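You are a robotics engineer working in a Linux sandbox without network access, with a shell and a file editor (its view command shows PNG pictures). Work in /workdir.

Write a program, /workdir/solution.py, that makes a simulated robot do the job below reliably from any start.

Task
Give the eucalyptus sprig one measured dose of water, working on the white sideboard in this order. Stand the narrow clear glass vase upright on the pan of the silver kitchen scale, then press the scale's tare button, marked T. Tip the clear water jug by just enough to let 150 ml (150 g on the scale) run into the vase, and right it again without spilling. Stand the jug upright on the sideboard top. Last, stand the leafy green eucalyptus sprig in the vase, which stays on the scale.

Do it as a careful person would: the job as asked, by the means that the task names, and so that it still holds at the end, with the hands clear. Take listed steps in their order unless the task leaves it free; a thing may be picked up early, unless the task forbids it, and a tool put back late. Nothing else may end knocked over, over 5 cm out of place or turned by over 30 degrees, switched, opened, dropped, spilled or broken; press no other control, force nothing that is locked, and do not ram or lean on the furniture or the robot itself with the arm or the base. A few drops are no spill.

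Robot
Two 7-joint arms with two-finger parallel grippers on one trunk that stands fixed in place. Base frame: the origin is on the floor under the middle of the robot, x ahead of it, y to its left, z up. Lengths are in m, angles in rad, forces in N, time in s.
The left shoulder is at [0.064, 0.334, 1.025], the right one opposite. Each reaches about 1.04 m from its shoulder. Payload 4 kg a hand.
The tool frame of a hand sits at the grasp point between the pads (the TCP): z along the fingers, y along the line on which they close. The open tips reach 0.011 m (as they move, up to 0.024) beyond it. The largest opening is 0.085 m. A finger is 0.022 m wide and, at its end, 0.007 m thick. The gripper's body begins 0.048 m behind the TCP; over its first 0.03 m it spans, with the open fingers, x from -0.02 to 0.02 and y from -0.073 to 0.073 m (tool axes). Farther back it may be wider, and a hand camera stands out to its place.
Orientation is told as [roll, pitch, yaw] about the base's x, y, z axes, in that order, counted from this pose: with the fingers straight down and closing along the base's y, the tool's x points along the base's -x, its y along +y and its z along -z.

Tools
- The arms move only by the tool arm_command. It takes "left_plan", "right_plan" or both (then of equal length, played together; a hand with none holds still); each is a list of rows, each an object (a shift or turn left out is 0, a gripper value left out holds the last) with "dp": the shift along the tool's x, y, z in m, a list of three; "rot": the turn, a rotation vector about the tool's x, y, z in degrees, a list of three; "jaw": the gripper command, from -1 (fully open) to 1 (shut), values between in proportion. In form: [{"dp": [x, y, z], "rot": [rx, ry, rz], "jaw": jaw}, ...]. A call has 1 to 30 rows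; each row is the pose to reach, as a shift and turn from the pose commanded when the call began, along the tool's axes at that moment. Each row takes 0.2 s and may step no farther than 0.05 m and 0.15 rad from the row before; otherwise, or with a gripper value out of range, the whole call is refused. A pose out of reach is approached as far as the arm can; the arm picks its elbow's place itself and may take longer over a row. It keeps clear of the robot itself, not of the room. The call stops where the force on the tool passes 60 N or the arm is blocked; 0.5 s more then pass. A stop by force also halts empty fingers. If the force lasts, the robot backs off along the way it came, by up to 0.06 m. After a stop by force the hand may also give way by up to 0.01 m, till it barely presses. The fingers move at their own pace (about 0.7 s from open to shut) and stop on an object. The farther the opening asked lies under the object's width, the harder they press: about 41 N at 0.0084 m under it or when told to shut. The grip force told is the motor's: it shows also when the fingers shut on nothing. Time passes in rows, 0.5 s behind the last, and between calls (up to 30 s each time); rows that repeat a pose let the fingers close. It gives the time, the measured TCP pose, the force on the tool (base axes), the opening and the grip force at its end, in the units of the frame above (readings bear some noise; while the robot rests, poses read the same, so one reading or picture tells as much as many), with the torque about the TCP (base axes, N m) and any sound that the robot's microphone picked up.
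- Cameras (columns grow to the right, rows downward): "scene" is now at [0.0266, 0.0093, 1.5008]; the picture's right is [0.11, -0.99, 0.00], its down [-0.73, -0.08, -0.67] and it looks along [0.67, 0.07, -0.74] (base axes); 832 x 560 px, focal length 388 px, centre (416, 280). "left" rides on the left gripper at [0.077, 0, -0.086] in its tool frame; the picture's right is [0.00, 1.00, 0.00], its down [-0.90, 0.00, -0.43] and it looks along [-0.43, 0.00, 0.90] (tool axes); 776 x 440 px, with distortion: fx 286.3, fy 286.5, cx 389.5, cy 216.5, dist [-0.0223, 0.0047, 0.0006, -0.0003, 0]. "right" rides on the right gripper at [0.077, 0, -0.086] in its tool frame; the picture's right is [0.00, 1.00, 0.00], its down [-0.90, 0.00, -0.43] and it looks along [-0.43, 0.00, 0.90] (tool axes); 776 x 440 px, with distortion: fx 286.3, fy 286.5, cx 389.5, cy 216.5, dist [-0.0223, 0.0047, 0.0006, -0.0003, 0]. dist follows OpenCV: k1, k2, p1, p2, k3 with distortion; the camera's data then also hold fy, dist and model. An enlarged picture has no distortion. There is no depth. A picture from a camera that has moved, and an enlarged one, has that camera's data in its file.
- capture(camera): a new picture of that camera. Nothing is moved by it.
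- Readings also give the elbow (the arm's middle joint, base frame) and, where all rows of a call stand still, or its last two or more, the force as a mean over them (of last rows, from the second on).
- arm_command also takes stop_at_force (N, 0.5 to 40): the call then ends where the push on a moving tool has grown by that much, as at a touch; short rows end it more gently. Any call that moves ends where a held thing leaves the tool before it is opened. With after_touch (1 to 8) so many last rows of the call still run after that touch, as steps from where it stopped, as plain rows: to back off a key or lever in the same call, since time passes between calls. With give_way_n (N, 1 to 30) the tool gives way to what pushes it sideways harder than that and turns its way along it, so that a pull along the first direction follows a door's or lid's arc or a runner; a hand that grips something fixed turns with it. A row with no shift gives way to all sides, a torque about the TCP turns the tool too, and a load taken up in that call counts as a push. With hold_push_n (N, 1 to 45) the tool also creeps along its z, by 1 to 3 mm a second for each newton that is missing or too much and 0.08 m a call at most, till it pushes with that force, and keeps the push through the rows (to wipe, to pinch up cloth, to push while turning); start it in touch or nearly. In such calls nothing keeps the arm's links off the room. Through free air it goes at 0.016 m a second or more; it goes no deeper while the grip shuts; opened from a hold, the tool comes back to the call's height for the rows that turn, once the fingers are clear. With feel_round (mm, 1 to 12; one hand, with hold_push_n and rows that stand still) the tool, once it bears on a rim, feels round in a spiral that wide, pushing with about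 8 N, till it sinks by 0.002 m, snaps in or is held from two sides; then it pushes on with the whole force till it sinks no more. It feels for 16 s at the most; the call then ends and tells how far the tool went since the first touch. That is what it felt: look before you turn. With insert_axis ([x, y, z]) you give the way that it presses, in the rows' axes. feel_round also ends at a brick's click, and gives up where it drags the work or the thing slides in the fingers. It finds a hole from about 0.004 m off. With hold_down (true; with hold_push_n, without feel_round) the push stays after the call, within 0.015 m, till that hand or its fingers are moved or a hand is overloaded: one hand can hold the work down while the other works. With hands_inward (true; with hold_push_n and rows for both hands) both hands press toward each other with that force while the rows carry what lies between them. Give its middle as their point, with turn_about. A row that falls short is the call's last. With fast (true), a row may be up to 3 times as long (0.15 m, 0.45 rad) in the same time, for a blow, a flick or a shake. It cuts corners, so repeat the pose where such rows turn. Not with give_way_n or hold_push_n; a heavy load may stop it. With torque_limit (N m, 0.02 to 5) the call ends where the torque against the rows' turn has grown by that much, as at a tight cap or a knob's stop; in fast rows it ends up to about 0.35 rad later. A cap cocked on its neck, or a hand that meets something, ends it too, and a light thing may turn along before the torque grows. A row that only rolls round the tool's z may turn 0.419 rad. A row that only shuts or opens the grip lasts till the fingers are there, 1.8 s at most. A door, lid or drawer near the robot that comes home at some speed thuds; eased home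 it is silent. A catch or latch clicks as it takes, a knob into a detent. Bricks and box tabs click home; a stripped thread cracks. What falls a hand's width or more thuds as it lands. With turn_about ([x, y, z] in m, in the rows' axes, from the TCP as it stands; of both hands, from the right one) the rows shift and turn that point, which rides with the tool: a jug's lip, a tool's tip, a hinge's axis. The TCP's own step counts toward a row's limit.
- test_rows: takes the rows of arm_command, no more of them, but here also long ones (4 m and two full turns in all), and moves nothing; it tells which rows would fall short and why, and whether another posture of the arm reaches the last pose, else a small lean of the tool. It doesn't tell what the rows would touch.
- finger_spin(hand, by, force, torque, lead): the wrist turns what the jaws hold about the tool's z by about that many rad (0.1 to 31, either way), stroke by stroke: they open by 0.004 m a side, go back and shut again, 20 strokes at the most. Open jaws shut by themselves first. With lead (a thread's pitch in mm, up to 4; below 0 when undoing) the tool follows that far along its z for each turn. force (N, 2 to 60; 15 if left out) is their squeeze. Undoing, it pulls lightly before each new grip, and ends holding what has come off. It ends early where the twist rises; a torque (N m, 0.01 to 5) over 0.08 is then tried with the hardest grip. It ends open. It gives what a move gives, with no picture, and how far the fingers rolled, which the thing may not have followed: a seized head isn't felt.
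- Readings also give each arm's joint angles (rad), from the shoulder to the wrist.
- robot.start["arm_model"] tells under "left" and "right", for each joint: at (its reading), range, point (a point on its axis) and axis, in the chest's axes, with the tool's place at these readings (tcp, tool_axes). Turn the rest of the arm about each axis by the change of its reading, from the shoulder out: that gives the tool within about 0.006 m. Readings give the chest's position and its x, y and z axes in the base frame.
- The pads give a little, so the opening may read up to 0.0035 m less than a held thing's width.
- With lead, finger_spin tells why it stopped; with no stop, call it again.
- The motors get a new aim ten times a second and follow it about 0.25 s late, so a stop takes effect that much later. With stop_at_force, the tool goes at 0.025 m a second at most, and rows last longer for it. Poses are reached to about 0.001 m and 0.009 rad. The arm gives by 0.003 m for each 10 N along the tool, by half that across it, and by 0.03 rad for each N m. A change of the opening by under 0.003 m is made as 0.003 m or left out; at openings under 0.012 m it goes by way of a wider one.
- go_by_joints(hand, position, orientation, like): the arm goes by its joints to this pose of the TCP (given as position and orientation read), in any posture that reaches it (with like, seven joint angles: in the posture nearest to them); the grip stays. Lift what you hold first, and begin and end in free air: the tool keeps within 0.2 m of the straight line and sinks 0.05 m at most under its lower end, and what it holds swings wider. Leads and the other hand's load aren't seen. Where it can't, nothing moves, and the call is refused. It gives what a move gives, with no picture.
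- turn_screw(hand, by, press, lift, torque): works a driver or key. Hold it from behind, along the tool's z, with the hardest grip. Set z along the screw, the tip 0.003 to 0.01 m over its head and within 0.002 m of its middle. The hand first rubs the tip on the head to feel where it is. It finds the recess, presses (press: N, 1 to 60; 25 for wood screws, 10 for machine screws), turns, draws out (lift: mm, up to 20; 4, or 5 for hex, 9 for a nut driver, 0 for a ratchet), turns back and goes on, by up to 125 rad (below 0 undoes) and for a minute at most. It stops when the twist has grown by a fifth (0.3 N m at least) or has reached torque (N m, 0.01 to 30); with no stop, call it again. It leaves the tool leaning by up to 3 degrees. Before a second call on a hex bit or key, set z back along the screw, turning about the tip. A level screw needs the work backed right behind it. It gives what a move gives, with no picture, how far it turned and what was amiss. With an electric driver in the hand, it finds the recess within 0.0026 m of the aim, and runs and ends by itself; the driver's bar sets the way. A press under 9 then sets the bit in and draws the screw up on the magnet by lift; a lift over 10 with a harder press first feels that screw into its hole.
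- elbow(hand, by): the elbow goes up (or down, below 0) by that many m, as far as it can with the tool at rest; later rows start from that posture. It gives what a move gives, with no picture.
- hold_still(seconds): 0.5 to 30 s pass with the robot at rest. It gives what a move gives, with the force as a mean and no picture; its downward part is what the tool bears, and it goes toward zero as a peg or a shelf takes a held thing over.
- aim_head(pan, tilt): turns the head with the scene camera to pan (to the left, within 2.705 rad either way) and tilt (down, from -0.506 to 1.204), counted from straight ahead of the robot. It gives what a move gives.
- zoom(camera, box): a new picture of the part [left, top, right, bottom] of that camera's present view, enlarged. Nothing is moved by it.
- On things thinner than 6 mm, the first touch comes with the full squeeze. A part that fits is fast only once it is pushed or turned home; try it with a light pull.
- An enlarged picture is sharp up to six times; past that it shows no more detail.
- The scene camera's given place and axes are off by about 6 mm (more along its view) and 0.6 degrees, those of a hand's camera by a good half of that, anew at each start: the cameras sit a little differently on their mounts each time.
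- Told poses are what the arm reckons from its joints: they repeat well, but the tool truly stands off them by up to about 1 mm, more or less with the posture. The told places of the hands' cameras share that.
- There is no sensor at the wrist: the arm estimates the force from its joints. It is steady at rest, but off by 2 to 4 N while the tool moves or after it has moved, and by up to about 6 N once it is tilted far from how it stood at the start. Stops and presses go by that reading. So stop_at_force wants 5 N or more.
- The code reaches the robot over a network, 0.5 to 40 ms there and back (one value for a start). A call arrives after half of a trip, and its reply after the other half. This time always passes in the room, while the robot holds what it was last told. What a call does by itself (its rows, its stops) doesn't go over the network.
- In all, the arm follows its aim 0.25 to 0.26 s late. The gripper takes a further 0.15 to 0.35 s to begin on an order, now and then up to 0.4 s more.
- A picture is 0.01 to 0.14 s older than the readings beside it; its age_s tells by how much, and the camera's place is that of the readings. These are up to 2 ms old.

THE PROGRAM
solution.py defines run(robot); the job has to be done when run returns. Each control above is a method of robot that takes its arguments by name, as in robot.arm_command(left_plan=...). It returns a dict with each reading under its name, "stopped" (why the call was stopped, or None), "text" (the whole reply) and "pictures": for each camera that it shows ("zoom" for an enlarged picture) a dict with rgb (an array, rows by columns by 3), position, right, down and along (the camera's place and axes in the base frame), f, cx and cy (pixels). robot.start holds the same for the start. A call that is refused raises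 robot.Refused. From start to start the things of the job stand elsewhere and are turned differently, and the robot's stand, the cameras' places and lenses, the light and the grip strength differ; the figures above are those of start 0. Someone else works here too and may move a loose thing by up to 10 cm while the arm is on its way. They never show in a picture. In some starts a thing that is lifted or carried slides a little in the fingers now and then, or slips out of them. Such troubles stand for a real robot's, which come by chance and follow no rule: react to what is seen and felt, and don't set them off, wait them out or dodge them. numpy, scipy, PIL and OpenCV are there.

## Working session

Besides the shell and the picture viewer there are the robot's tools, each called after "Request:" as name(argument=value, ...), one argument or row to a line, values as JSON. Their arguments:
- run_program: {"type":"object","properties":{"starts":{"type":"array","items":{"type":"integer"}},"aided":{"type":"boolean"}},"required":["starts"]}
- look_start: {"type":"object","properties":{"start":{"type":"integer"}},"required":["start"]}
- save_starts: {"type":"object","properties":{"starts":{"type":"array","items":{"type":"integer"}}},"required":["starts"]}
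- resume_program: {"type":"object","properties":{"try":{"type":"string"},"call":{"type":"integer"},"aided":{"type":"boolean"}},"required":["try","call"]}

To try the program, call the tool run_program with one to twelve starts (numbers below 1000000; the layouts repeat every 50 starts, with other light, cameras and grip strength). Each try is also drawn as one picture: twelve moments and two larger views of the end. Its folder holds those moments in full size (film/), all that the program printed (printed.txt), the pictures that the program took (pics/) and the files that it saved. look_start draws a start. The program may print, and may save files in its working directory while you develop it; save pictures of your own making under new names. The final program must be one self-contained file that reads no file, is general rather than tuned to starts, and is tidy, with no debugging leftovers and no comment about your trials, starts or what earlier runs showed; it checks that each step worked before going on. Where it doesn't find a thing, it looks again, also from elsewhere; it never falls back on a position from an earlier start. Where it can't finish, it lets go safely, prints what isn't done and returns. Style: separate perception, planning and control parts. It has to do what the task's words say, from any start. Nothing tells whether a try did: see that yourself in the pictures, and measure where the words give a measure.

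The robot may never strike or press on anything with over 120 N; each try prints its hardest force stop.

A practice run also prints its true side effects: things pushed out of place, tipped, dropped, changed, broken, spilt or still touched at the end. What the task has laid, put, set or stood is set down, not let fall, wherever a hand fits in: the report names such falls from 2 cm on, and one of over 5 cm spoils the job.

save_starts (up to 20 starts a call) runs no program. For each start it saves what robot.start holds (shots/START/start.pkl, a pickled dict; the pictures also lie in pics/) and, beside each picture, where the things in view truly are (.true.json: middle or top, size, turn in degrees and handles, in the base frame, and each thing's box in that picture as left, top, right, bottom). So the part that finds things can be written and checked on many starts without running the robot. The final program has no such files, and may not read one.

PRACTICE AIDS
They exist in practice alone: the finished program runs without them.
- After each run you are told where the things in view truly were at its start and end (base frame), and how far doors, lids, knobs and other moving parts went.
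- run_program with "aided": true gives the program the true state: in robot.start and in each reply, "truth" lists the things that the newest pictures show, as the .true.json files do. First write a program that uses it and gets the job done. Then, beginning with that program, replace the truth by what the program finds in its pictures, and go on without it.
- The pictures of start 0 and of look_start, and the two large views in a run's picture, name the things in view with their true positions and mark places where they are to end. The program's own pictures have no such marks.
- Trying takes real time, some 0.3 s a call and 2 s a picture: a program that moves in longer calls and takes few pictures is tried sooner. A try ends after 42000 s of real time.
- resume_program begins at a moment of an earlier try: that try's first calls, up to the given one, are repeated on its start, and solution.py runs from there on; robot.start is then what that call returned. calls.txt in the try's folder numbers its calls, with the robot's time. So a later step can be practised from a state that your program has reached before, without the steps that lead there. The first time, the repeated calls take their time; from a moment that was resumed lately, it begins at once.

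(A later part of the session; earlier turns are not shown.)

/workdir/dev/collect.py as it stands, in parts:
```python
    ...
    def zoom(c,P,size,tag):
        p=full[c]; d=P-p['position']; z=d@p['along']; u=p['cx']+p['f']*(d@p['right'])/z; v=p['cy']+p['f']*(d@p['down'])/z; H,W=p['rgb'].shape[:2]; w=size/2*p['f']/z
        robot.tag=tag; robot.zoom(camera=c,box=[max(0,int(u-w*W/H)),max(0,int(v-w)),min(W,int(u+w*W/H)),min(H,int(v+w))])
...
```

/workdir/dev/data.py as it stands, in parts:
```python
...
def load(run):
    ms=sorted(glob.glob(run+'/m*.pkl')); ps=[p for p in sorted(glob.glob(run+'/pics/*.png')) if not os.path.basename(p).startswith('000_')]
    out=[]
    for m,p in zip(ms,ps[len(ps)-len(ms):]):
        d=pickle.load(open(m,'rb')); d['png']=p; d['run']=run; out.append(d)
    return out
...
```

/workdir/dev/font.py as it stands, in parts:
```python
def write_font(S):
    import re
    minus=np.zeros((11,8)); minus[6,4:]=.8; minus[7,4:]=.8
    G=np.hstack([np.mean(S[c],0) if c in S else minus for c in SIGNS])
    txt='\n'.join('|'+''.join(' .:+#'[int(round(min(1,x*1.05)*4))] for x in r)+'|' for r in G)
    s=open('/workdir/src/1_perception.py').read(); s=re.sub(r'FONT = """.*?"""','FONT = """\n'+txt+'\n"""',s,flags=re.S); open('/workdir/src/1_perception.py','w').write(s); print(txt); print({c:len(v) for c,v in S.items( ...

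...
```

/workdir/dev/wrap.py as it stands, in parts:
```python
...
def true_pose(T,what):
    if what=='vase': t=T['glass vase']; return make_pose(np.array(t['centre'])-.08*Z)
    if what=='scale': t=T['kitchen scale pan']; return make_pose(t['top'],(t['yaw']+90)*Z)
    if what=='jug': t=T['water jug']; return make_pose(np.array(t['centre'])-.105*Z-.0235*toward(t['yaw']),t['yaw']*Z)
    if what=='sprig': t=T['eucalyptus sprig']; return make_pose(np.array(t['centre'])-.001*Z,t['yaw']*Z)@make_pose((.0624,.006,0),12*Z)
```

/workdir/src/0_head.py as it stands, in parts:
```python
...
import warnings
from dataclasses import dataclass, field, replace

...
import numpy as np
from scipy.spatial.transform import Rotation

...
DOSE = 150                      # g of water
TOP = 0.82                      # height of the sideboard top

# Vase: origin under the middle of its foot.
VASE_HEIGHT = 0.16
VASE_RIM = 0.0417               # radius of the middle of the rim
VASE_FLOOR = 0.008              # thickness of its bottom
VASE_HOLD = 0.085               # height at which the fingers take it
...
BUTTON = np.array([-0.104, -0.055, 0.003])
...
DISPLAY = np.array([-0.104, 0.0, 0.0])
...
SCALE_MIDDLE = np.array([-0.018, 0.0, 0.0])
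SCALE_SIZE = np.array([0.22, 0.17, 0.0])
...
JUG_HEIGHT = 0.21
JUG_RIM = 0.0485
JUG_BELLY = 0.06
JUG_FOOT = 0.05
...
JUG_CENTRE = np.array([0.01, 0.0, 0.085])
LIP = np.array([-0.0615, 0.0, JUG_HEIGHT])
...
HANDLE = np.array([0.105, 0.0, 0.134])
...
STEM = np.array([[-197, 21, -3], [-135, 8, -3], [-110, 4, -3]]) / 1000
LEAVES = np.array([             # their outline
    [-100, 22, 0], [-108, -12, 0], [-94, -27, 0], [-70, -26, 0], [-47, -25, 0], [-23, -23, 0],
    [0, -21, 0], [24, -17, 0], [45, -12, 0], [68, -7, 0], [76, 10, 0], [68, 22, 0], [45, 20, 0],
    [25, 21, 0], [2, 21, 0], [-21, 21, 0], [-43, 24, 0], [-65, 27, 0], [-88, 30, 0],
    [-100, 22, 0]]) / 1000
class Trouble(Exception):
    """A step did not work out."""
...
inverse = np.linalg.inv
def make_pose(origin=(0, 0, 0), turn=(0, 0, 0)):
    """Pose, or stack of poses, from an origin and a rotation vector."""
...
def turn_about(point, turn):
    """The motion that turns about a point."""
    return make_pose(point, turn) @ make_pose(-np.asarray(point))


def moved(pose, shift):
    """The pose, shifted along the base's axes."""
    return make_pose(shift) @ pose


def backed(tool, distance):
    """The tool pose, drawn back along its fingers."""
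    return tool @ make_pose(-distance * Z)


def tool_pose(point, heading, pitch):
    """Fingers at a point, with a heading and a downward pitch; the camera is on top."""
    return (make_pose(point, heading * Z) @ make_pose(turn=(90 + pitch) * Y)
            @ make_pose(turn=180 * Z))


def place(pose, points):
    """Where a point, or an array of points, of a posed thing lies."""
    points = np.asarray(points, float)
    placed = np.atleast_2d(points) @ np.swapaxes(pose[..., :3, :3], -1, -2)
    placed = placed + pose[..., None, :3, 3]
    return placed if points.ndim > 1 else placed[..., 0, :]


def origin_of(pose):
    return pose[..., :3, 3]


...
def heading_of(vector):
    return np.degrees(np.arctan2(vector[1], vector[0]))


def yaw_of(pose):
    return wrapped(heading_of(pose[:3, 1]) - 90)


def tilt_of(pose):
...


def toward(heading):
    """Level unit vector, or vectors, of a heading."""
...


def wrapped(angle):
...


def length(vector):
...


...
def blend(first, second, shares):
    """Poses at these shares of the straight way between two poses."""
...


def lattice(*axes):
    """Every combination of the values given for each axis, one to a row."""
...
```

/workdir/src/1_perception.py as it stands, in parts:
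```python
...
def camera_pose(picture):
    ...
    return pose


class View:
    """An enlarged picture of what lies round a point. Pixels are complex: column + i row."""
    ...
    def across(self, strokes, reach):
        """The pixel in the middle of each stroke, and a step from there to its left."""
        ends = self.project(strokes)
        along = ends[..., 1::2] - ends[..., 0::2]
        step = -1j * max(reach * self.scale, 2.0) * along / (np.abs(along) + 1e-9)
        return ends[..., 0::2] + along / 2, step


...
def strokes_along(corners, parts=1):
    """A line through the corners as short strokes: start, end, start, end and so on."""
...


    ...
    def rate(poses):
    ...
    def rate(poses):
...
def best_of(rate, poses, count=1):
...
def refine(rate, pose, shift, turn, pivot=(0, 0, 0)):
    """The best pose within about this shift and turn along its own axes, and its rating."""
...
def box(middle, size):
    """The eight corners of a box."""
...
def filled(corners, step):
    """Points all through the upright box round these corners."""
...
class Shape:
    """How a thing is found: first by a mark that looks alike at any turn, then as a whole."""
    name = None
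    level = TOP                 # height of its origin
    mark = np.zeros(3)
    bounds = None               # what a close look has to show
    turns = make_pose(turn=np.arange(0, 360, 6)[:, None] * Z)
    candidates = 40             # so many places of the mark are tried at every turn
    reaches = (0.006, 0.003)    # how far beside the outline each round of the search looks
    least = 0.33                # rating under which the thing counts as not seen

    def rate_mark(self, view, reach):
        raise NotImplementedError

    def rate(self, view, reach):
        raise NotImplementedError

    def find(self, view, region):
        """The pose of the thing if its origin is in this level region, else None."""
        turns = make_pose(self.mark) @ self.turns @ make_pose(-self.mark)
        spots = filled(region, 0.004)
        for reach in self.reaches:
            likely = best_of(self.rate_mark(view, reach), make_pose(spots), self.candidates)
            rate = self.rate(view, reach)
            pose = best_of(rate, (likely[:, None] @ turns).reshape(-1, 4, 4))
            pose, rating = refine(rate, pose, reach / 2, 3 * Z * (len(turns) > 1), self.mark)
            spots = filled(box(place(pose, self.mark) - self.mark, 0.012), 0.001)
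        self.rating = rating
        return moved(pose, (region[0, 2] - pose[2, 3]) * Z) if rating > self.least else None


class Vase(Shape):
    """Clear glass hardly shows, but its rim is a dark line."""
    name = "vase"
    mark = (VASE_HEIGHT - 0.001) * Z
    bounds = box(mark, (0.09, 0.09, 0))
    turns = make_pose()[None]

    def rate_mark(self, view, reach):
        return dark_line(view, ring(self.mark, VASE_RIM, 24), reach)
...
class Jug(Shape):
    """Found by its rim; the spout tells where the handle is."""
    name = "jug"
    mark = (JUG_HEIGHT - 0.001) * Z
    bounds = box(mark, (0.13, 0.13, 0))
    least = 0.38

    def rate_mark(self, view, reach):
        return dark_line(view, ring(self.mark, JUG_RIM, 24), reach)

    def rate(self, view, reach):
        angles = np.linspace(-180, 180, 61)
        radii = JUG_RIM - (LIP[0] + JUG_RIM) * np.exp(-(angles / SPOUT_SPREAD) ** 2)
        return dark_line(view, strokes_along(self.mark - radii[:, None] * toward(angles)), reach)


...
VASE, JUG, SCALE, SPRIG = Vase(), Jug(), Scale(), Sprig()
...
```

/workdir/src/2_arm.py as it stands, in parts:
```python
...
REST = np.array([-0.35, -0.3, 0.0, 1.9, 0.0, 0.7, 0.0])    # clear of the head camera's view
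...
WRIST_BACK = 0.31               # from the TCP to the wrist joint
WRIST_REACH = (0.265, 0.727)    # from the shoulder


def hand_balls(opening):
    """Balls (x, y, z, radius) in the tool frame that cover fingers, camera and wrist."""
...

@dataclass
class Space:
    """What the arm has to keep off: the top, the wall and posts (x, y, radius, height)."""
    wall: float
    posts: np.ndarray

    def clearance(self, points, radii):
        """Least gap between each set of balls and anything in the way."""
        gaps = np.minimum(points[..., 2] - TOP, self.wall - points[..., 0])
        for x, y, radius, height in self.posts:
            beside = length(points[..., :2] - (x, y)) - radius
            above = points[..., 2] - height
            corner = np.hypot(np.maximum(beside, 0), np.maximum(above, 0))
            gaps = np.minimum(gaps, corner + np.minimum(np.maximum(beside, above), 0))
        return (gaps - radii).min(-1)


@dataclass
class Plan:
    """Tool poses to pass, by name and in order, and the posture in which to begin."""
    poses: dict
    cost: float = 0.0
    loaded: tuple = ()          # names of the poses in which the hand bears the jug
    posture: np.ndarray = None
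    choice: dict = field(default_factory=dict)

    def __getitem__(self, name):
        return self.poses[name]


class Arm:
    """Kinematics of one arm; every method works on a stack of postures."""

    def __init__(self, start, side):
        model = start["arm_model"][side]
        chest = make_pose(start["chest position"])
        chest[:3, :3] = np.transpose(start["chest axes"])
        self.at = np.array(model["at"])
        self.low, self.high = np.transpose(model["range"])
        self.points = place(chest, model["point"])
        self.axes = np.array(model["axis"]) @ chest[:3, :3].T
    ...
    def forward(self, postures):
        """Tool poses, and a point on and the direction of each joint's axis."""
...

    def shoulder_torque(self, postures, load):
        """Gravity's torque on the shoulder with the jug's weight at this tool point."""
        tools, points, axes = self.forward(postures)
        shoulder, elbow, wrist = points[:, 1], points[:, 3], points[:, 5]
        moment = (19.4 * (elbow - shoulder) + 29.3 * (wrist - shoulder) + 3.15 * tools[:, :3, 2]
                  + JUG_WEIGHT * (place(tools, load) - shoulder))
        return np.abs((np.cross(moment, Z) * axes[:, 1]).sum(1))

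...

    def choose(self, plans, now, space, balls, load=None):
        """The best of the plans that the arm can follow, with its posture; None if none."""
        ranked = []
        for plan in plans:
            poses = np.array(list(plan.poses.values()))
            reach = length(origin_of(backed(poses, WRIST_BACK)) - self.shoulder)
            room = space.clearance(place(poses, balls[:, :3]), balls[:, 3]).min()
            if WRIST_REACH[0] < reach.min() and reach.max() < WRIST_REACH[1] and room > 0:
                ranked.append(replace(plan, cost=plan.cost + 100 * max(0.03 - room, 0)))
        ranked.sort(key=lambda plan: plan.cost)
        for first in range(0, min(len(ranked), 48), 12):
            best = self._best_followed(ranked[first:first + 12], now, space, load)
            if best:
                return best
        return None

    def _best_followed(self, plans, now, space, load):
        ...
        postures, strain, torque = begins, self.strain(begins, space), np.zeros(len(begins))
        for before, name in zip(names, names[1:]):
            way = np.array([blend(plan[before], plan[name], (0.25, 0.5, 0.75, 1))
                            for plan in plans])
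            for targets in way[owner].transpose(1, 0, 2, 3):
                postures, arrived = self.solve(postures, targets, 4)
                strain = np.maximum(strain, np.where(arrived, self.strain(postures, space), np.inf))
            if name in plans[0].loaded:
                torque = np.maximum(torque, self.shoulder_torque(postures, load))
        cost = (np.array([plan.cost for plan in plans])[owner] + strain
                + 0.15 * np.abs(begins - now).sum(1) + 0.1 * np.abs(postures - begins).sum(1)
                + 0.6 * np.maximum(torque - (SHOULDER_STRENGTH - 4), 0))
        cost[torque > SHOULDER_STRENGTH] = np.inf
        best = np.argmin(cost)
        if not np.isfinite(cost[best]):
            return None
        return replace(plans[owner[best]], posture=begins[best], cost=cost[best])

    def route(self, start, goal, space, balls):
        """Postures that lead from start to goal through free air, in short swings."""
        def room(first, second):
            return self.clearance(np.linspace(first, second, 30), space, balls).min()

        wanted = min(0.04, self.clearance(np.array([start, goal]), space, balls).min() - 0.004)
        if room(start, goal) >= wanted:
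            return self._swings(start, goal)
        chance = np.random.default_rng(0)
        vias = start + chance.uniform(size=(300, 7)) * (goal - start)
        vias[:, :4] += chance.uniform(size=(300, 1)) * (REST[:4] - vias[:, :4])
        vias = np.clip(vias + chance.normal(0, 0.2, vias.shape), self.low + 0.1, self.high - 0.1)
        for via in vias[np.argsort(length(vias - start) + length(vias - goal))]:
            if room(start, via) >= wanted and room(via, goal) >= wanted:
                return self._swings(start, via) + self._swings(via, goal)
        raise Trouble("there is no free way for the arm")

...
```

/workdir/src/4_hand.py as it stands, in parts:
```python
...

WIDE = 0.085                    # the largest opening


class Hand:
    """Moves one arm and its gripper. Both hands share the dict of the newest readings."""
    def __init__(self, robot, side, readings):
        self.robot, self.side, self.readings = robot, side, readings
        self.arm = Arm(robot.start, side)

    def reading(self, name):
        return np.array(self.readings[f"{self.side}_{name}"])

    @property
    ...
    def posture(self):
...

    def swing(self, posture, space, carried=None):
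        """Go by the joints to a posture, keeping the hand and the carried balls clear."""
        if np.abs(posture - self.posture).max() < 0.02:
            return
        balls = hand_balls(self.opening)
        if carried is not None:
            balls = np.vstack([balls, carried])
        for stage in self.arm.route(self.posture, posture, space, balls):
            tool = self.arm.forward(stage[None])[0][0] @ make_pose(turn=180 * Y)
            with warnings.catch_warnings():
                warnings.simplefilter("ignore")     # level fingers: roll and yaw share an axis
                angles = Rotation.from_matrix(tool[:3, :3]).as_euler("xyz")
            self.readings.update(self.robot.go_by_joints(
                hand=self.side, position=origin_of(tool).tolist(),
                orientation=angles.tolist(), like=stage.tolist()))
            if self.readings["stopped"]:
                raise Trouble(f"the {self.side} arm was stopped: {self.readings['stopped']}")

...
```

View /workdir/dev/v/a.png

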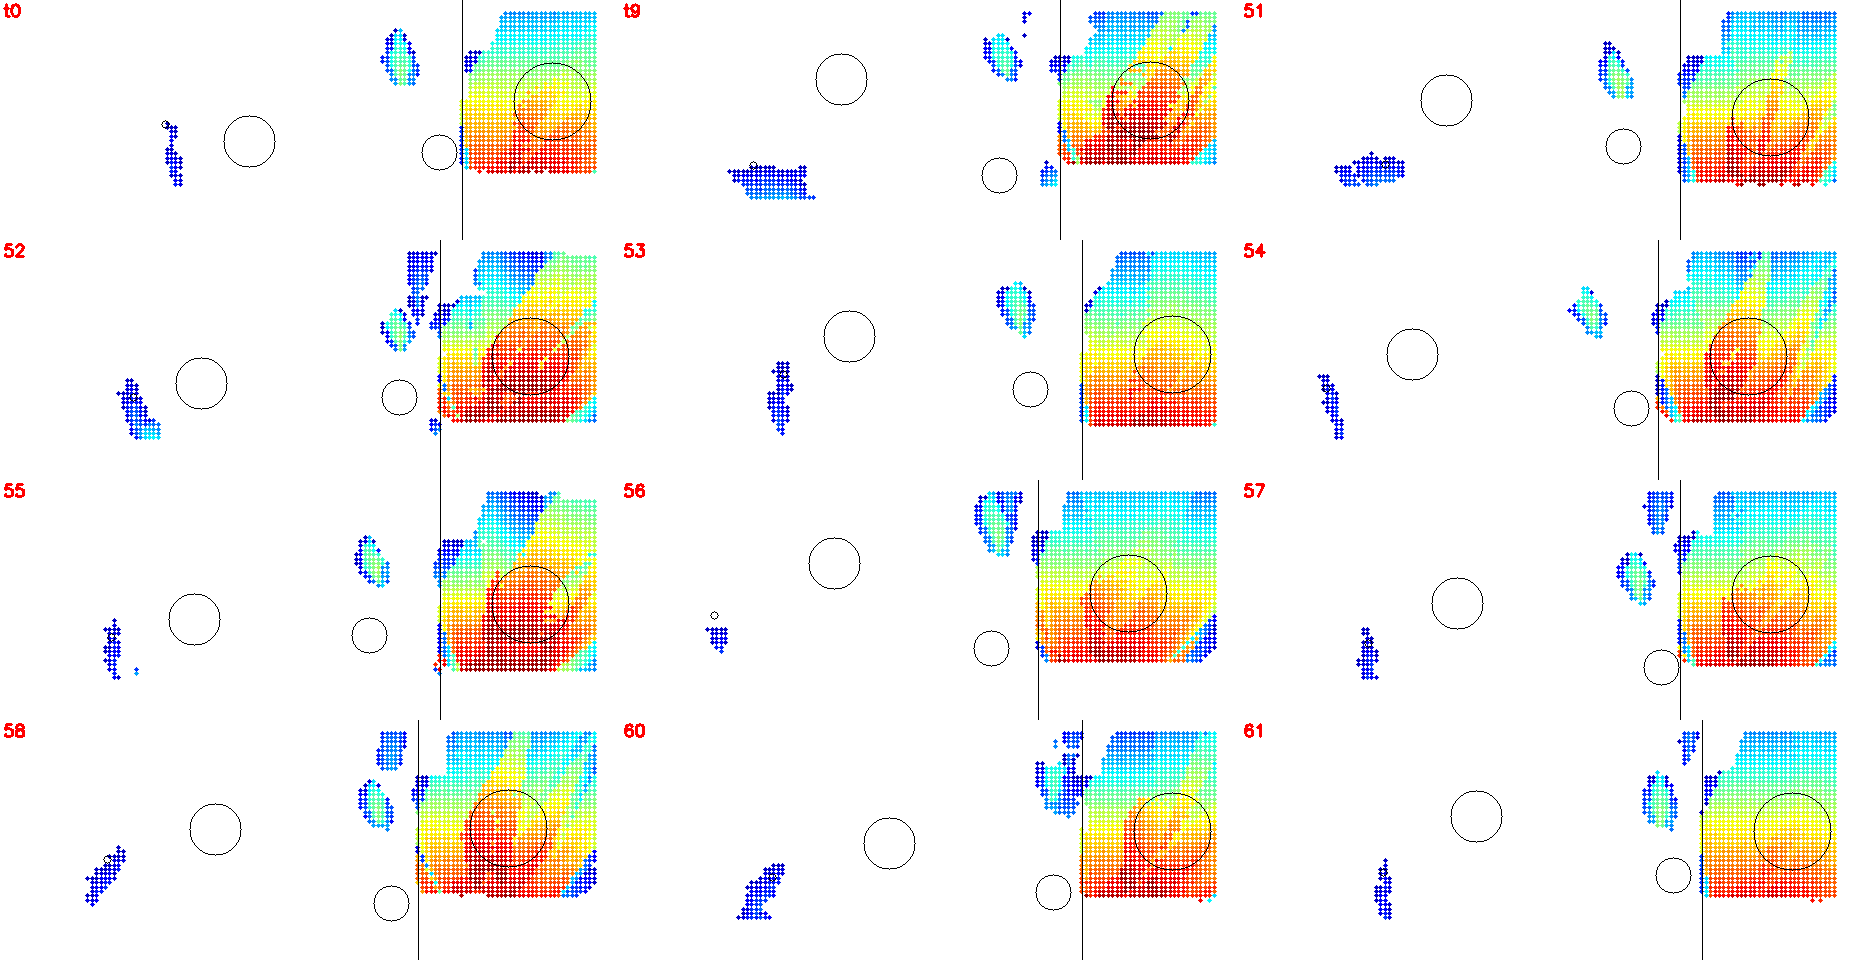

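```bash
cd /workdir; python3 - <<'EOF'
s=open('src/0_head.py').read()
s=s.replace("from scipy.spatial.transform","from scipy.spatial import KDTree\nfrom scipy.spatial.transform")
s=s.replace("TOP = 0.82                      # height of the sideboard top\n","TOP = 0.82                      # height of the sideboard top\nDEPTH = 0.44                    # from the wall to its front edge\n")
s=s.replace("dataclass, field, replace","dataclass, replace")
open('src/0_head.py','w').write(s)

s=open('src/1_perception.py').read()
s=s.replace('''        step = -1j * max(reach * self.scale, 2.0) * along / (np.abs(along) + 1e-9)
''','''        depth = np.maximum((strokes[..., ::2, :] - origin_of(self.pose)) @ self.pose[:3, 2], 0.01)
        step = -1j * np.maximum(reach * self.focus / depth, 2) * along / (np.abs(along) + 1e-9)
''')
s=s.replace('''        return moved(pose, (region[0, 2] - pose[2, 3]) * Z) if rating > self.least else None
''','''        return moved(pose, (region[0, 2] - pose[2, 3]) * Z) if rating > self.least else None

    def find_held(self, view, guess):
        """The pose of the thing, which may have slid and turned in the fingers, else None."""
        plays = make_pose(self.hold + self.play[:, :3], self.play[:, 3:]) @ make_pose(-self.hold)
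        pose = best_of(self.rate(view, 0.009), guess @ plays)
        for reach in (0.007, 0.003):
            pose, rating = refine(self.rate(view, reach), pose, reach / 2, 400 * reach, self.hold)
        self.rating = rating
        return pose if rating > 0.8 * self.least else None
''')
s=s.replace('''    least = 0.33                # rating under which the thing counts as not seen
''','''    least = 0.33                # rating under which the thing counts as not seen
    hold = np.zeros(3)          # where the fingers hold it
    play = None                 # shifts and turns that it may make between them
''')
s=s.replace('''    least = 0.38

    def rate_mark(self, view, reach):
        return dark_line''','''    least = 0.38
    hold = HANDLE
    play = lattice((-0.004, 0, 0.004), (-0.004, 0, 0.004), np.arange(-0.024, 0.009, 0.004),
                   (-6, 0, 6), np.arange(-20, 21, 1.5), (-5, -2.5, 0, 2.5, 5))

    def rate_mark(self, view, reach):
        return dark_line''')
s=s.replace('''    least = 0.38

    def rate_mark(self, view, reach):
        green''','''    least = 0.38
    play = lattice(np.arange(-0.024, 0.013, 0.006), [0], (-0.005, 0, 0.005),
                   (-20, 0, 20), np.arange(-30, 31, 2), np.arange(-12, 13, 2))

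    def rate_mark(self, view, reach):
        green''')
open('src/1_perception.py','w').write(s)

s=open('src/2_arm.py').read()
a=s.index("@dataclass\nclass Space"); b=s.index("class Arm")
s=s[:a]+'''@dataclass
class Space:
    """What the arm has to keep off, besides the top."""
    wall: float
    posts: list = ()            # x, y, radius and height of each
    balls: list = ()            # x, y, z and radius of each
    clutter: KDTree = None

    def clearance(self, points, radii):
        """Least gap between each set of balls and anything in the way."""
        gaps = np.minimum(points[..., 2] - TOP, self.wall - points[..., 0])
        for x, y, radius, height in self.posts:
            beside = length(points[..., :2] - (x, y)) - radius
            above = points[..., 2] - height
            corner = np.hypot(np.maximum(beside, 0), np.maximum(above, 0))
            gaps = np.minimum(gaps, corner + np.minimum(np.maximum(beside, above), 0))
        for ball in self.balls:
            gaps = np.minimum(gaps, length(points - ball[:3]) - ball[3])
        gaps = gaps - radii
        if self.clutter is not None:    # its map errs on the large side, so it counts less
            apart = self.clutter.query(points, distance_upper_bound=0.13)[0]
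            gaps = np.minimum(gaps, (apart - radii) / 2 + 0.024)
        return gaps.min(-1)

    def way(self, start, goal, balls):
        """Tool poses from start to goal; they bend toward the robot where that gives room."""
        def worth(bend):
            poses = [start, *moved(blend(start, goal, (0.15, 0.85)), -bend * X), goal]
            passed = np.vstack([blend(first, second, np.linspace(0.2, 0.8, 5))
                                for first, second in zip(poses, poses[1:])])
            room = self.clearance(place(passed, balls[:, :3]), balls[:, 3]).min()
            return min(room, 0.04) - 0.1 * bend, poses[1:]
        return max(map(worth, np.arange(0, 0.09, 0.02)), key=lambda pair: pair[0])[1]


@dataclass
class Plan:
    """Tool poses to pass, by name and in order, and the posture in which to begin."""
    poses: dict
    cost: float = 0.0
    loaded: tuple = ()          # names of the poses in which the hand bears the jug
    posture: np.ndarray = None

    def __getitem__(self, name):
        return self.poses[name]

    def following(self, motion):
        return replace(self, poses={name: motion @ pose for name, pose in self.poses.items()})


'''+s[b:]
s=s.replace('''    def shoulder_torque(self, postures, load):
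        """Gravity's torque on the shoulder with the jug's weight at this tool point."""''','''    def shoulder_torque(self, postures):
        """Gravity's torque on the shoulder while the hand holds the jug for pouring."""''')
s=s.replace("        shoulder, elbow, wrist = points[:, 1], points[:, 3], points[:, 5]\n","        shoulder, elbow, wrist = points[:, 1], points[:, 3], points[:, 5]\n        load = place(inverse(POURING_GRIP), JUG_CENTRE)\n")
s=s.replace("space, balls, load=None)","space, balls)").replace("now, space, load)","now, space)").replace("shoulder_torque(postures, load)","shoulder_torque(postures)")
s=s.replace("WRIST_REACH = (0.265, 0.727)    # from the shoulder\n","WRIST_REACH = (0.265, 0.727)    # from the shoulder\nWIDE = 0.085                    # the largest opening\nPOURING_GRIP = tool_pose(HANDLE, -90, 0)    # in the jug's frame\n")
open('src/2_arm.py','w').write(s)
EOF
cat > src/3_plans.py <<'EOF'
# ======================================================================================
# Planning: the steps
# ======================================================================================

HANDLE_OPENING = 0.043          # lets one finger pass between the handle and the jug
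RIM_OPENING = 0.034
SPRIG_OPENING = 0.068
HANDY_YAW = 95.0                # of the jug: its handle points to the robot's left
SAG = 16.0                      # by which the upright jug hangs forward in the fingers
POURING_TILT = 55.0             # from here on the lip is over the vase
LAST_TILT = 92.0
# The lip's way: the jug's tilt, and how far the lip is before and over the vase's mouth.
LIP_WAY = np.array([[0, 0.085, 0.09], [25, 0.065, 0.07], [42, 0.045, 0.045],
                    [POURING_TILT, 0.016, 0.026], [68, 0.012, 0.02]])


@dataclass
class World:
    """What has been seen: the wall, the things of the job and the other things."""
    wall: float
    poses: dict
    clutter: KDTree = None

    def __getitem__(self, shape):
        return self.poses[shape]

    def space(self, balls, without=None):
        posts = {VASE: [(0, VASE_RIM + 0.002, VASE_HEIGHT)],
                 JUG: [(0, JUG_BELLY + 0.002, JUG_HEIGHT), (HANDLE[0] - 0.01, 0.02, 0.19)]}
        return Space(self.wall, [
            (*place(self[shape], out * X)[:2], radius, self[shape][2, 3] + height)
            for shape in posts if shape is not without and shape in self.poses
            for out, radius, height in posts[shape]], balls, self.clutter)

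    def room_on_top(self, spots):
        """Gap from each spot on the top to its edges and to all on it but the jug."""
        on_scale = np.abs(place(inverse(self[SCALE]), spots) - SCALE_MIDDLE) - SCALE_SIZE / 2
        sprig = place(self[SPRIG], np.vstack([LEAVES, strokes_along(STEM, 3)]))
        return np.min([length(np.maximum(on_scale[:, :2], 0)), KDTree(sprig).query(spots)[0],
                       self.clutter.query(spots + 0.025 * Z)[0], self.wall - spots[:, 0],
                       spots[:, 0] - (self.wall - DEPTH)], axis=0)

    def pan_spot(self):
        """Where the vase is to stand: mid-pan, or a little nearer if that is far to reach."""
        return origin_of(self[SCALE]) + np.clip(0.8 - self[SCALE][0, 3], -0.02, 0) * X

    def vase_on_pan(self):
        return length(origin_of(self[VASE]) - origin_of(self[SCALE])) < 0.04

    def mouth(self):
        return place(self[VASE], VASE_HEIGHT * Z)


def reach_poses(grip, short, back, up):
    """The way to a grip: from where the camera sees the thing, by a stop just short of it."""
    return {"hover": moved(backed(grip, back), up * Z), "before": backed(grip, short), "grip": grip}


def vase_plans(world):
    for first, last in lattice(range(-50, 21, 10), (-20, 0)):
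        grip = tool_pose(place(world[VASE], VASE_HOLD * Z), first, 25)
        down = tool_pose(world.pan_spot() + VASE_HOLD * Z, last, 25)
        yield Plan({**reach_poses(grip, 0.065, 0.11, 0.06), "down": down,
                    "clear": backed(down, 0.08)}, (abs(first + 15) + abs(first - last)) / 30)


def tare_plans(world):
    for heading, pitch in lattice(range(-30, 31, 15), (50, 60)):
        tips = tool_pose(place(world[SCALE], BUTTON), heading, pitch)
        press = tips @ make_pose((0.009, 0, -0.024))    # the lower edge of the shut tips presses
        yield Plan({"hover": backed(press, 0.1), "before": moved(press, 0.012 * Z), "press": press},
                   abs(heading + 10) / 30 + (60 - pitch) / 30)


def watch_plans(world):
    """Poses of the right hand that show the display between its fingers, and both rims."""
    for bearing, distance in lattice((35, 45, 55, 65), (0.19, 0.23)):
        point = world.mouth() - distance * toward(bearing) + 0.11 * Z
        heading = heading_of(place(world[SCALE], DISPLAY) - point)
        yield Plan({"watch": tool_pose(point, heading - 5, 22)},
                   abs(bearing - 45) / 15 + 10 * (0.23 - distance))


def holding(jug, sag):
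    """The tool pose that holds the jug in this pose when it sags by so much."""
    return jug @ turn_about(HANDLE, sag * Y) @ POURING_GRIP


def pouring(world, yaw, tilt):
    """The jug's pose at this tilt on the lip's way."""
    before, over = (np.interp(tilt, LIP_WAY[:, 0], column) for column in LIP_WAY.T[1:])
    lip = world.mouth() + before * toward(yaw) + over * Z
    return make_pose(lip, yaw * Z) @ make_pose(turn=-tilt * Y) @ make_pose(-LIP)


def tipping_of(jug):
    """The jug's tilt toward its spout."""
    return np.degrees(np.arctan2(jug[2, 0], jug[2, 2]))


def pour_plans(world):
    jug = world[JUG]
    if abs(wrapped(yaw_of(jug) - HANDY_YAW)) > 40:
        return
    for yaw in (80, 90, 98, 106, 114):
        yield Plan({**reach_poses(jug @ POURING_GRIP, 0.05, 0.1, 0.125),
                    "lifted": holding(moved(jug, 0.045 * Z), SAG),
                    "upright": holding(pouring(world, yaw, 0), SAG),
                    "tipped": holding(pouring(world, yaw, POURING_TILT), SAG / 2),
                    "emptied": holding(pouring(world, yaw, LAST_TILT), 0)},
                   abs(yaw - HANDY_YAW) / 30, ("lifted", "upright", "tipped", "emptied"))


def turn_plans(world, wanted):
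    """Strokes that turn the standing jug toward a yaw, pinching its rim from the side."""
    jug, space = world[JUG], world.space((), without=JUG)
    missing = wrapped(wanted - yaw_of(jug))
    for turn in (missing, *range(-100, 101, 20)):
        left_over = abs(wrapped(missing - turn))
        shares = np.linspace(0, 1, 9)[:, None]
        handle = place(jug @ make_pose(turn=shares * turn * Z), [HANDLE])
        if abs(turn) > 110 or left_over > abs(missing) - 5 or space.clearance(handle, 0.018).min() < 0:
            continue
        for heading, side, pitch in lattice(range(-65, 66, 5), (-90, 90), (30, 40)):
            if not 45 < abs(wrapped(heading + side - yaw_of(jug))) < 135:
                continue                                # the handle or the spout is in the way
            if abs(heading + turn) > 70:
                continue
            rim = place(jug, JUG_HEIGHT * Z) + (JUG_RIM - 0.002) * toward(heading + side)
            grip = tool_pose(rim - 0.003 * (Z + toward(heading)), heading, pitch)
            half, full = (turn_about(origin_of(jug), share * turn * Z) @ grip for share in (0.5, 1))
            yield Plan({**reach_poses(grip, 0.05, 0.09, 0.01), "half": half, "turned": full,
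                        "clear": backed(full, 0.06)},
                       left_over / 8 + abs(heading + turn / 2 + 10) / 40 + (40 - pitch) / 20)


def slide_plans(world):
    """Pulls at the handle that bring the standing jug to where the arm can lift it."""
    jug = world[JUG]
    for shift in lattice(np.arange(-0.2, -0.03, 0.02), np.arange(-0.04, 0.05, 0.02), [0]):
        passed = origin_of(jug) + np.linspace(0.3, 1, 5)[:, None] * shift
        room = world.room_on_top(passed).min() - JUG_FOOT
        for side in (180, -90, 90) if room > 0 else ():
            grip = jug @ tool_pose(HANDLE, side, 0)
            slid = moved(grip, shift)
            yield Plan({**reach_poses(grip, 0.05, 0.1, 0.125), "slid": slid,
                        "clear": backed(slid, 0.06)},
                       40 * abs(passed[-1, 0] - 0.79) + 10 * abs(shift[1]) + 100 * max(0.025 - room, 0))


def sprig_grip(sprig, lean):
    """Fingers down across the leaves, leaning by so much toward the sprig's tip."""
    tips = tool_pose(origin_of(sprig), heading_of(sprig[:3, 0]), 90 - lean)
    return moved(backed(tips, 0.0175), 0.009 * abs(np.sin(np.radians(lean))) * Z)


def jug_rest_plans(world, upright):
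    """Ways to stand the held jug where it leaves the hand room at the sprig."""
    balls = hand_balls(SPRIG_OPENING)
    picking = place(sprig_grip(world[SPRIG], 0), balls[:, :3])
    spots = origin_of(world[JUG]) + lattice(*[np.arange(-0.09, 0.1, 0.03)] * 2, [0])
    for spot, room in zip(spots, world.room_on_top(spots) - JUG_FOOT):
        for yaw in (60, 78, 95, 112) if room > 0.008 else ():
            jug = make_pose(spot, yaw * Z)
            free = World(world.wall, {JUG: jug}).space(()).clearance(picking + 0.1 * Z * (picking[:, 2:] < 0.9), balls[:, 3])
            down = holding(jug, SAG)
            yield Plan({"upright": upright, "over": moved(down, 0.045 * Z), "down": down,
                        "clear": backed(down, 0.07)},
                       150 * max(0.03 - room, 0) + 100 * max(0.05 - free, 0) + abs(yaw - 90) / 60
                       + 5 * length(spot - origin_of(world[JUG])) + 30 * max(spot[0] - 0.8, 0),
                       ("over", "down"))


def hanging(stem_end, heading, sprig):
    """The pose of the sprig, lying on the same face, held upright by a level hand."""
    held = inverse(sprig_grip(sprig, 0)) @ sprig
    pose = tool_pose((0, 0, 0), heading, 0) @ held @ make_pose(turn=-heading_of(-STEM[0]) * Z)
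    return moved(pose, stem_end - place(pose, STEM[0]))


def sprig_plans(world):
    for lean in (0, -12, 12, -24, 24, -35, 35):
        grip = sprig_grip(world[SPRIG], lean)
        for up in (0.13, 0.09):
            yield Plan({**reach_poses(grip, 0.05, up, 0), "lifted": backed(grip, up)},
                       abs(lean) / 12 + 20 * (0.13 - up))


def insert_plans(world, grip):
    """Ways to lower the sprig, held with this pose in the tool frame, into the vase."""
    floor = place(world[VASE], VASE_FLOOR * Z)
    for heading in range(-60, 21, 10):
        over, down = (hanging(end, heading, world[SPRIG]) @ inverse(grip)
                      for end in (world.mouth() + 0.045 * Z, floor))
        yield Plan({"over": over, "down": down, "clear": backed(down, 0.09)}, abs(heading + 20) / 30)


EOF
python3 - <<'EOF'
s=open('/workdir/src/4_hand.py').read()
s=s.replace("WIDE = 0.085                    # the largest opening\n\n\n","")
s=s.replace('''        self.arm = Arm(robot.start, side)
''','''        self.arm = Arm(robot.start, side)
        self.camera = Camera(robot, side, robot.start["pictures"][side], self)
        self.load = None        # the shape that it holds
        self.grip = None        # and that shape's pose in the tool frame
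''')
a=s.index("    def swing(")
s=s[:a]+'''    def balls(self):
        """Balls in the base frame that cover the hand and the forearm."""
        balls = hand_balls(self.opening)
        joints = self.arm.forward(self.posture[None])[1][0]
        return np.vstack([np.column_stack([place(self.pose, balls[:, :3]), balls[:, 3]]),
                          np.column_stack([np.linspace(joints[3], joints[5], 4), [0.06] * 4])])

    def swing(self, posture, space, carried=()):
        """Go by the joints to a posture, keeping the hand and the carried balls clear."""
        if np.abs(posture - self.posture).max() > 0.05:
            balls = np.vstack([hand_balls(self.opening), *carried])
            for stage in self.arm.route(self.posture, posture, space, balls):
                self._swing_to(stage, splits=3)
            self.wait(0.5)

    def _swing_to(self, posture, splits):
        tool = self.arm.forward(posture[None])[0][0] @ make_pose(turn=180 * Y)
        with warnings.catch_warnings():
            warnings.simplefilter("ignore")     # level fingers: roll and yaw share an axis
            angles = Rotation.from_matrix(tool[:3, :3]).as_euler("xyz")
        try:
            self.readings.update(self.robot.go_by_joints(
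                hand=self.side, position=origin_of(tool).tolist(),
                orientation=angles.tolist(), like=posture.tolist()))
        except self.robot.Refused:
            if not splits:
                raise
            self._swing_to((self.posture + posture) / 2, splits - 1)
            self._swing_to(posture, splits - 1)
        if self.readings["stopped"]:
            raise Trouble(f"the {self.side} arm was stopped: {self.readings['stopped']}")

    def wait(self, seconds):
        self.readings.update(self.robot.hold_still(seconds=seconds))


class Camera:
    """Takes enlarged pictures. It rides on a hand, or else stays where the picture was taken."""

    def __init__(self, robot, name, picture, hand=None):
        self.robot, self.name, self.hand = robot, name, hand
        self.focus, self.centre = picture["f"], np.array([picture["cx"], picture["cy"]])
        self.size = np.array(picture["rgb"].shape[1::-1])
        self.mount = camera_pose(picture) if hand is None else inverse(hand.pose) @ camera_pose(picture)
        self.correction = np.zeros(3)   # of its told place, along its own axes

    @property
    def pose(self):
        return self.mount if self.hand is None else self.hand.pose @ self.mount

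    def look(self, points, margin):
        """A view of the points and a margin round them; None if their middle is out of sight."""
        middle = points.mean(0)
        local = place(inverse(self.pose), np.vstack([middle, points]))
        pixels = self.centre + self.focus * local[:, :2] / np.maximum(local[:, 2:], 0.01)
        if not np.all((pixels[0] > 0) & (pixels[0] < self.size)):
            return None
        spare = margin * self.focus / local[0, 2]
        low, high = np.clip([pixels.min(0) - spare, pixels.max(0) + spare], 0, self.size)
        half = self.size / 2 * max(((high - low) / self.size).max(), 1 / 8)
        aim = np.clip((low + high) / 2, half, self.size - half)
        frame = np.rint([aim - half, aim + half]).astype(int).ravel().tolist()
        picture = self.robot.zoom(camera=self.name, box=frame)["pictures"]["zoom"]
        return View(picture, middle, self.correction)


'''
open('/workdir/src/4_hand.py','w').write(s)
EOF
cat > dev/t_plan.py <<'EOF'
exec(open('/workdir/dev/data.py').read())
L,R=Arm(_st,'left'),Arm(_st,'right')
def world_of(s):
    T={}
    for f in glob.glob(f'/workdir/shots/{s}/**/*.true.json',recursive=True):
        j=json.load(open(f)); j=j if isinstance(j,list) else j.get('things',j)
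        for t in j: T[t['name']]=t
    if len([n for n in ('glass vase','kitchen scale pan','water jug','eucalyptus sprig') if n in T])<4: return None
    sb=T['sideboard top']['top'] if 'sideboard top' in T else [.812,-.2,.82]
    P=np.vstack([filled(box(np.array([sb[0]-.01,sb[1]-.35,.97]),(.28,.4,.3)),.01),filled(box(np.array([sb[0]+.098,sb[1]+.01,.91]),(.06,.06,.15)),.01)])
    return World(sb[0]+.23,{sh:true_pose(T,sh.name) for sh in (VASE,JUG,SCALE,SPRIG)},KDTree(P))
for s in map(int,sys.argv[1:]):
    w=world_of(s)
    if w is None: print(s,'no truth'); continue
    t=time.time(); o=[f'{s} jug {w[JUG][:2,3].round(2)} {yaw_of(w[JUG]):.0f}']
    def ch(name,A,plans,now,without,op):
        p=A.choose(plans,now,w.space((),without),hand_balls(op)); o.append(f'{name}:'+('NONE' if p is None else f'{p.cost:.1f}')); return p
    p=ch('vase',R,vase_plans(w),REST,VASE,WIDE); w.poses[VASE]=make_pose(w.pan_spot())
    p=ch('tare',R,tare_plans(w),p.posture,None,0); p=ch('watch',R,watch_plans(w),p.posture,None,WIDE)
    now=REST
    for i in range(7):
        p=L.choose(pour_plans(w),now,w.space((),JUG),hand_balls(HANDLE_OPENING))
        if p: o.append(f'pour:{p.cost:.1f}'); break
        p=L.choose(slide_plans(w),now,w.space((),JUG),hand_balls(HANDLE_OPENING)) if w[JUG][0,3]>.83 else None
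        if p: w.poses[JUG]=p['slid']@inverse(p['grip'])@w[JUG]; o.append(f'slide{w[JUG][:2,3].round(2)}')
        else:
            p=L.choose(turn_plans(w,HANDY_YAW),now,w.space((),JUG),hand_balls(RIM_OPENING))
            if not p: o.append('STUCK'); break
            w.poses[JUG]=p['turned']@inverse(p['grip'])@w[JUG]; o.append(f'turn{yaw_of(w[JUG]):.0f}')
        now=p.posture
    if p:
        q=ch('rest',L,jug_rest_plans(w,p['upright']),p.posture,JUG,HANDLE_OPENING)
        if q: w.poses[JUG]=q['down']@inverse(holding(np.eye(4),SAG)); o.append(f'{w[JUG][:2,3].round(2)} {yaw_of(w[JUG]):.0f}')
    p=ch('sprig',L,sprig_plans(w),now,None,SPRIG_OPENING)
    if p: o.append('lean%.0f'%(180-tilt_of(p['grip']))); ch('insert',L,insert_plans(w,inverse(p['grip'])@w[SPRIG]),p.posture,None,SPRIG_OPENING)
    print(*o,f'{time.time()-t:.0f}s',flush=True)
EOF
timeout 500 python3 dev/t_plan.py $(seq 0 29)
```

```text
0 jug [0.78 0.08] -175 vase:2.5 tare:1.2 watch:0.6 turn95 pour:3.9 rest:1.5 [0.78 0.08] 60 sprig:3.4 lean0 insert:1.7 2s
1 jug [0.84 0.2 ] -80 vase:1.2 tare:0.7 watch:0.7 turn20 turn95 pour:3.1 rest:0.8 [0.81 0.2 ] 95 sprig:2.9 lean0 insert:1.2 3s
2 jug [0.71 0.19] 177 vase:1.3 tare:0.6 watch:0.8 turn95 STUCK sprig:3.3 lean0 insert:1.2 1s
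3 jug [0.91 0.13] -176 vase:1.1 tare:1.0 watch:0.6 slide[0.79 0.13] turn95 pour:3.6 rest:1.8 [0.79 0.1 ] 60 sprig:3.6 lean12 insert:1.0 2s
4 jug [0.82 0.27] -142 vase:1.7 tare:0.8 watch:0.7 turn118 pour:3.2 rest:0.8 [0.79 0.27] 95 sprig:3.0 lean0 insert:1.4 2s
5 jug [0.69 0.21] -9 vase:1.2 tare:0.7 watch:0.7 turn95 STUCK sprig:3.0 lean0 insert:1.3 2s
6 jug [0.92 0.14] 86 vase:1.3 tare:1.1 watch:0.6 slide[0.8  0.14] pour:2.3 rest:0.5 [0.8  0.14] 95 sprig:4.5 lean24 insert:NONE 2s
7 jug [0.84 0.18] -123 vase:1.3 tare:0.7 watch:0.7 slide[0.78 0.18] turn137 turn95 pour:3.3 rest:0.5 [0.78 0.18] 95 sprig:3.3 lean0 insert:1.1 3s
8 jug [0.82 0.17] -158 vase:1.6 tare:0.7 watch:0.7 turn95 pour:2.6 rest:0.5 [0.79 0.2 ] 95 sprig:2.7 lean0 insert:1.3 2s
9 jug [0.78 0.14] 13 vase:2.0 tare:0.7 watch:0.7 turn95 pour:2.0 rest:0.5 [0.78 0.14] 78 sprig:2.7 lean0 insert:0.9 2s
10 jug [0.76 0.06] -55 vase:1.8 tare:0.8 watch:1.2 turn45 turn95 STUCK sprig:3.0 lean0 insert:0.9 2s
11 jug [0.9  0.09] 126 vase:1.4 tare:0.8 watch:0.7 slide[0.8  0.09] turn95 pour:4.9 rest:0.8 [0.74 0.09] 95 sprig:3.2 lean0 insert:1.2 3s
12 jug [0.8  0.18] 53 vase:1.2 tare:0.7 watch:0.7 turn95 pour:2.8 rest:0.5 [0.8  0.18] 95 sprig:3.4 lean0 insert:1.1 2s
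13 jug [0.8  0.24] -71 vase:1.8 tare:0.7 watch:0.8 turn29 turn95 pour:1.4 rest:0.4 [0.8  0.24] 95 sprig:3.1 lean0 insert:1.2 3s
14 jug [0.78 0.26] -81 vase:1.3 tare:0.7 watch:0.8 turn19 turn95 pour:2.1 rest:0.4 [0.78 0.26] 95 sprig:3.0 lean0 insert:1.4 2s
15 jug [0.8  0.19] 129 vase:1.2 tare:1.0 watch:0.7 pour:3.5 rest:1.1 [0.77 0.19] 112 sprig:3.7 lean12 insert:1.7 1s
16 jug [0.73 0.15] -101 vase:2.3 tare:1.0 watch:0.6 turn159 turn95 pour:4.8 rest:0.7 [0.73 0.15] 112 sprig:3.7 lean12 insert:1.0 2s
17 jug [0.93 0.16] 165 vase:1.2 tare:0.9 watch:0.7 slide[0.79 0.16] turn95 pour:2.6 rest:0.8 [0.76 0.16] 95 sprig:3.7 lean12 insert:1.8 2s
18 jug [0.75 0.24] 149 vase:1.9 tare:0.8 watch:1.1 turn95 pour:3.8 rest:0.8 [0.78 0.21] 95 sprig:3.4 lean0 insert:1.1 2s
19 jug [0.84 0.09] -180 vase:1.1 tare:1.0 watch:0.6 slide[0.78 0.09] turn95 pour:4.9 rest:0.8 [0.75 0.06] 95 sprig:2.8 lean0 insert:1.2 2s
20 jug [0.8  0.25] -149 vase:1.3 tare:1.0 watch:0.7 turn111 pour:2.9 rest:2.8 [0.77 0.19] 112 sprig:4.1 lean12 insert:1.5 2s
21 jug [0.76 0.22] 68 vase:2.1 tare:0.7 watch:0.8 pour:1.4 rest:0.9 [0.76 0.22] 78 sprig:3.2 lean0 insert:1.5 2s
22 jug [0.86 0.17] 46 vase:1.2 tare:0.7 watch:0.7 slide[0.78 0.17] turn95 pour:2.6 rest:0.6 [0.78 0.17] 78 sprig:2.8 lean0 insert:1.2 2s
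23 jug [0.78 0.1 ] 36 vase:1.2 tare:1.0 watch:0.6 turn95 pour:3.9 rest:0.7 [0.78 0.1 ] 95 sprig:3.3 lean0 insert:1.1 2s
24 jug [0.86 0.18] 145 vase:1.8 tare:0.7 watch:0.7 slide[0.8  0.18] turn95 pour:2.8 rest:0.6 [0.8  0.18] 95 sprig:3.4 lean0 insert:1.1 2s
25 jug [0.86 0.21] -34 vase:2.4 tare:1.0 watch:0.7 turn66 pour:5.0 rest:1.2 [0.8  0.21] 95 sprig:2.9 lean0 insert:1.2 2s
26 jug [0.82 0.14] 148 vase:2.4 tare:0.7 watch:0.7 turn95 pour:2.9 rest:0.7 [0.79 0.14] 78 sprig:3.6 lean12 insert:1.7 2s
27 jug [0.86 0.19] -22 vase:2.3 tare:0.7 watch:0.7 turn78 pour:2.9 rest:0.9 [0.8  0.19] 78 sprig:2.8 lean0 insert:1.3 2s
28 jug [0.88 0.09] -137 vase:1.1 tare:0.8 watch:0.7 slide[0.8  0.09] turn123 pour:4.9 rest:1.9 [0.8  0.06] 78 sprig:3.2 lean0 insert:1.2 2s
29 jug [0.83 0.15] 157 vase:1.2 tare:0.7 watch:0.8 slide[0.79 0.15] turn95 pour:2.1 rest:4.8 [0.85 0.12] 78 sprig:4.1 lean12 insert:1.2 2s
```

```bash
cd /workdir; cat > /tmp/a.py <<'EOF'
import sys; sys.argv=sys.argv[:1]
exec(open('/workdir/dev/t_plan.py').read())
for s in (2,5,10,16):
    w=world_of(s); w.poses[VASE]=make_pose(w.pan_spot()); print(s,w[VASE][:2,3],w[JUG][:2,3])
    for yaw in (60,75,95,115):
        w.poses[JUG]=make_pose(origin_of(w[JUG]),yaw*Z); o=[]
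        for n in range(1,8):
            ps=[replace(p,poses=dict(list(p.poses.items())[:n])) for p in pour_plans(w)]
            p=L.choose(ps,REST,w.space((),JUG),hand_balls(HANDLE_OPENING)); o.append('-' if p is None else f'{p.cost:.1f}')
            if p: last=p
        print('  ',yaw,o,last.posture.round(2))
EOF
timeout 300 python3 /tmp/a.py
```

```text
2 [ 0.688 -0.08 ] [0.71046779 0.19177011]
   60 ['0.8', '0.9', '0.9', '0.9', '1.2', '1.3', '1.5'] [-0.48  0.64 -0.07  2.07  1.   -1.29 -0.34]
   75 ['1.7', '1.8', '1.9', '1.8', '2.1', '2.2', '2.4'] [-0.37  0.55 -0.17  2.36  0.51 -1.32 -0.04]
   95 ['-', '-', '-', '-', '-', '-', '-'] [-0.37  0.55 -0.17  2.36  0.51 -1.32 -0.04]
   115 ['1.3', '1.4', '1.5', '1.5', '1.4', '1.6', '1.7'] [ 0.5   0.6  -0.32  2.27 -1.17 -1.63  0.35]
5 [ 0.728 -0.02 ] [0.69078932 0.21267621]
   60 ['0.8', '0.9', '0.9', '0.9', '1.2', '1.3', '1.5'] [-0.55  0.63 -0.06  2.1   1.07 -1.33 -0.35]
   75 ['2.1', '2.2', '2.2', '2.2', '2.4', '2.5', '2.7'] [-0.43  0.54 -0.12  2.4   0.6  -1.37 -0.06]
   95 ['-', '-', '-', '-', '-', '-', '-'] [-0.43  0.54 -0.12  2.4   0.6  -1.37 -0.06]
   115 ['2.0', '2.2', '2.2', '2.2', '2.2', '2.3', '2.5'] [ 0.47  0.58 -0.36  2.35 -1.17 -1.66  0.29]
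10 [ 0.778 -0.17 ] [0.75952095 0.05625007]
   60 ['0.7', '0.8', '0.8', '0.9', '3.2', '5.2', '6.4'] [ 0.74  1.58  1.83  2.05  0.04 -1.83 -1.81]
   75 ['0.7', '0.7', '0.7', '0.9', '2.5', '3.4', '7.1'] [ 1.04  1.56  1.84  2.24  0.19 -1.48 -1.78]
   95 ['0.9', '1.0', '1.0', '2.1', '2.6', '3.6', '-'] [ 0.71  0.6   0.12  2.18 -0.74 -1.25  0.19]
   115 ['1.1', '1.1', '1.2', '2.6', '3.3', '3.5', '-'] [ 0.93  0.72  0.07  1.84 -1.38 -1.4   0.57]
16 [ 0.803 -0.08 ] [0.73448401 0.15006824]
   60 ['0.7', '0.8', '0.9', '0.9', '2.5', '3.3', '3.7'] [-0.14  0.65  0.23  2.05  0.86 -1.37 -0.43]
   75 ['1.3', '1.4', '1.4', '1.4', '2.3', '3.1', '3.8'] [ 0.78  1.48  1.79  2.34  0.19 -1.84 -1.67]
   95 ['2.1', '2.2', '2.2', '2.2', '2.9', '3.3', '4.6'] [ 0.66  0.55  0.34  2.41 -0.46 -1.3  -0.06]
   115 ['1.0', '1.1', '1.1', '1.1', '2.6', '2.8', '3.6'] [ 0.77  0.62 -0.02  2.13 -1.24 -1.44  0.38]
```

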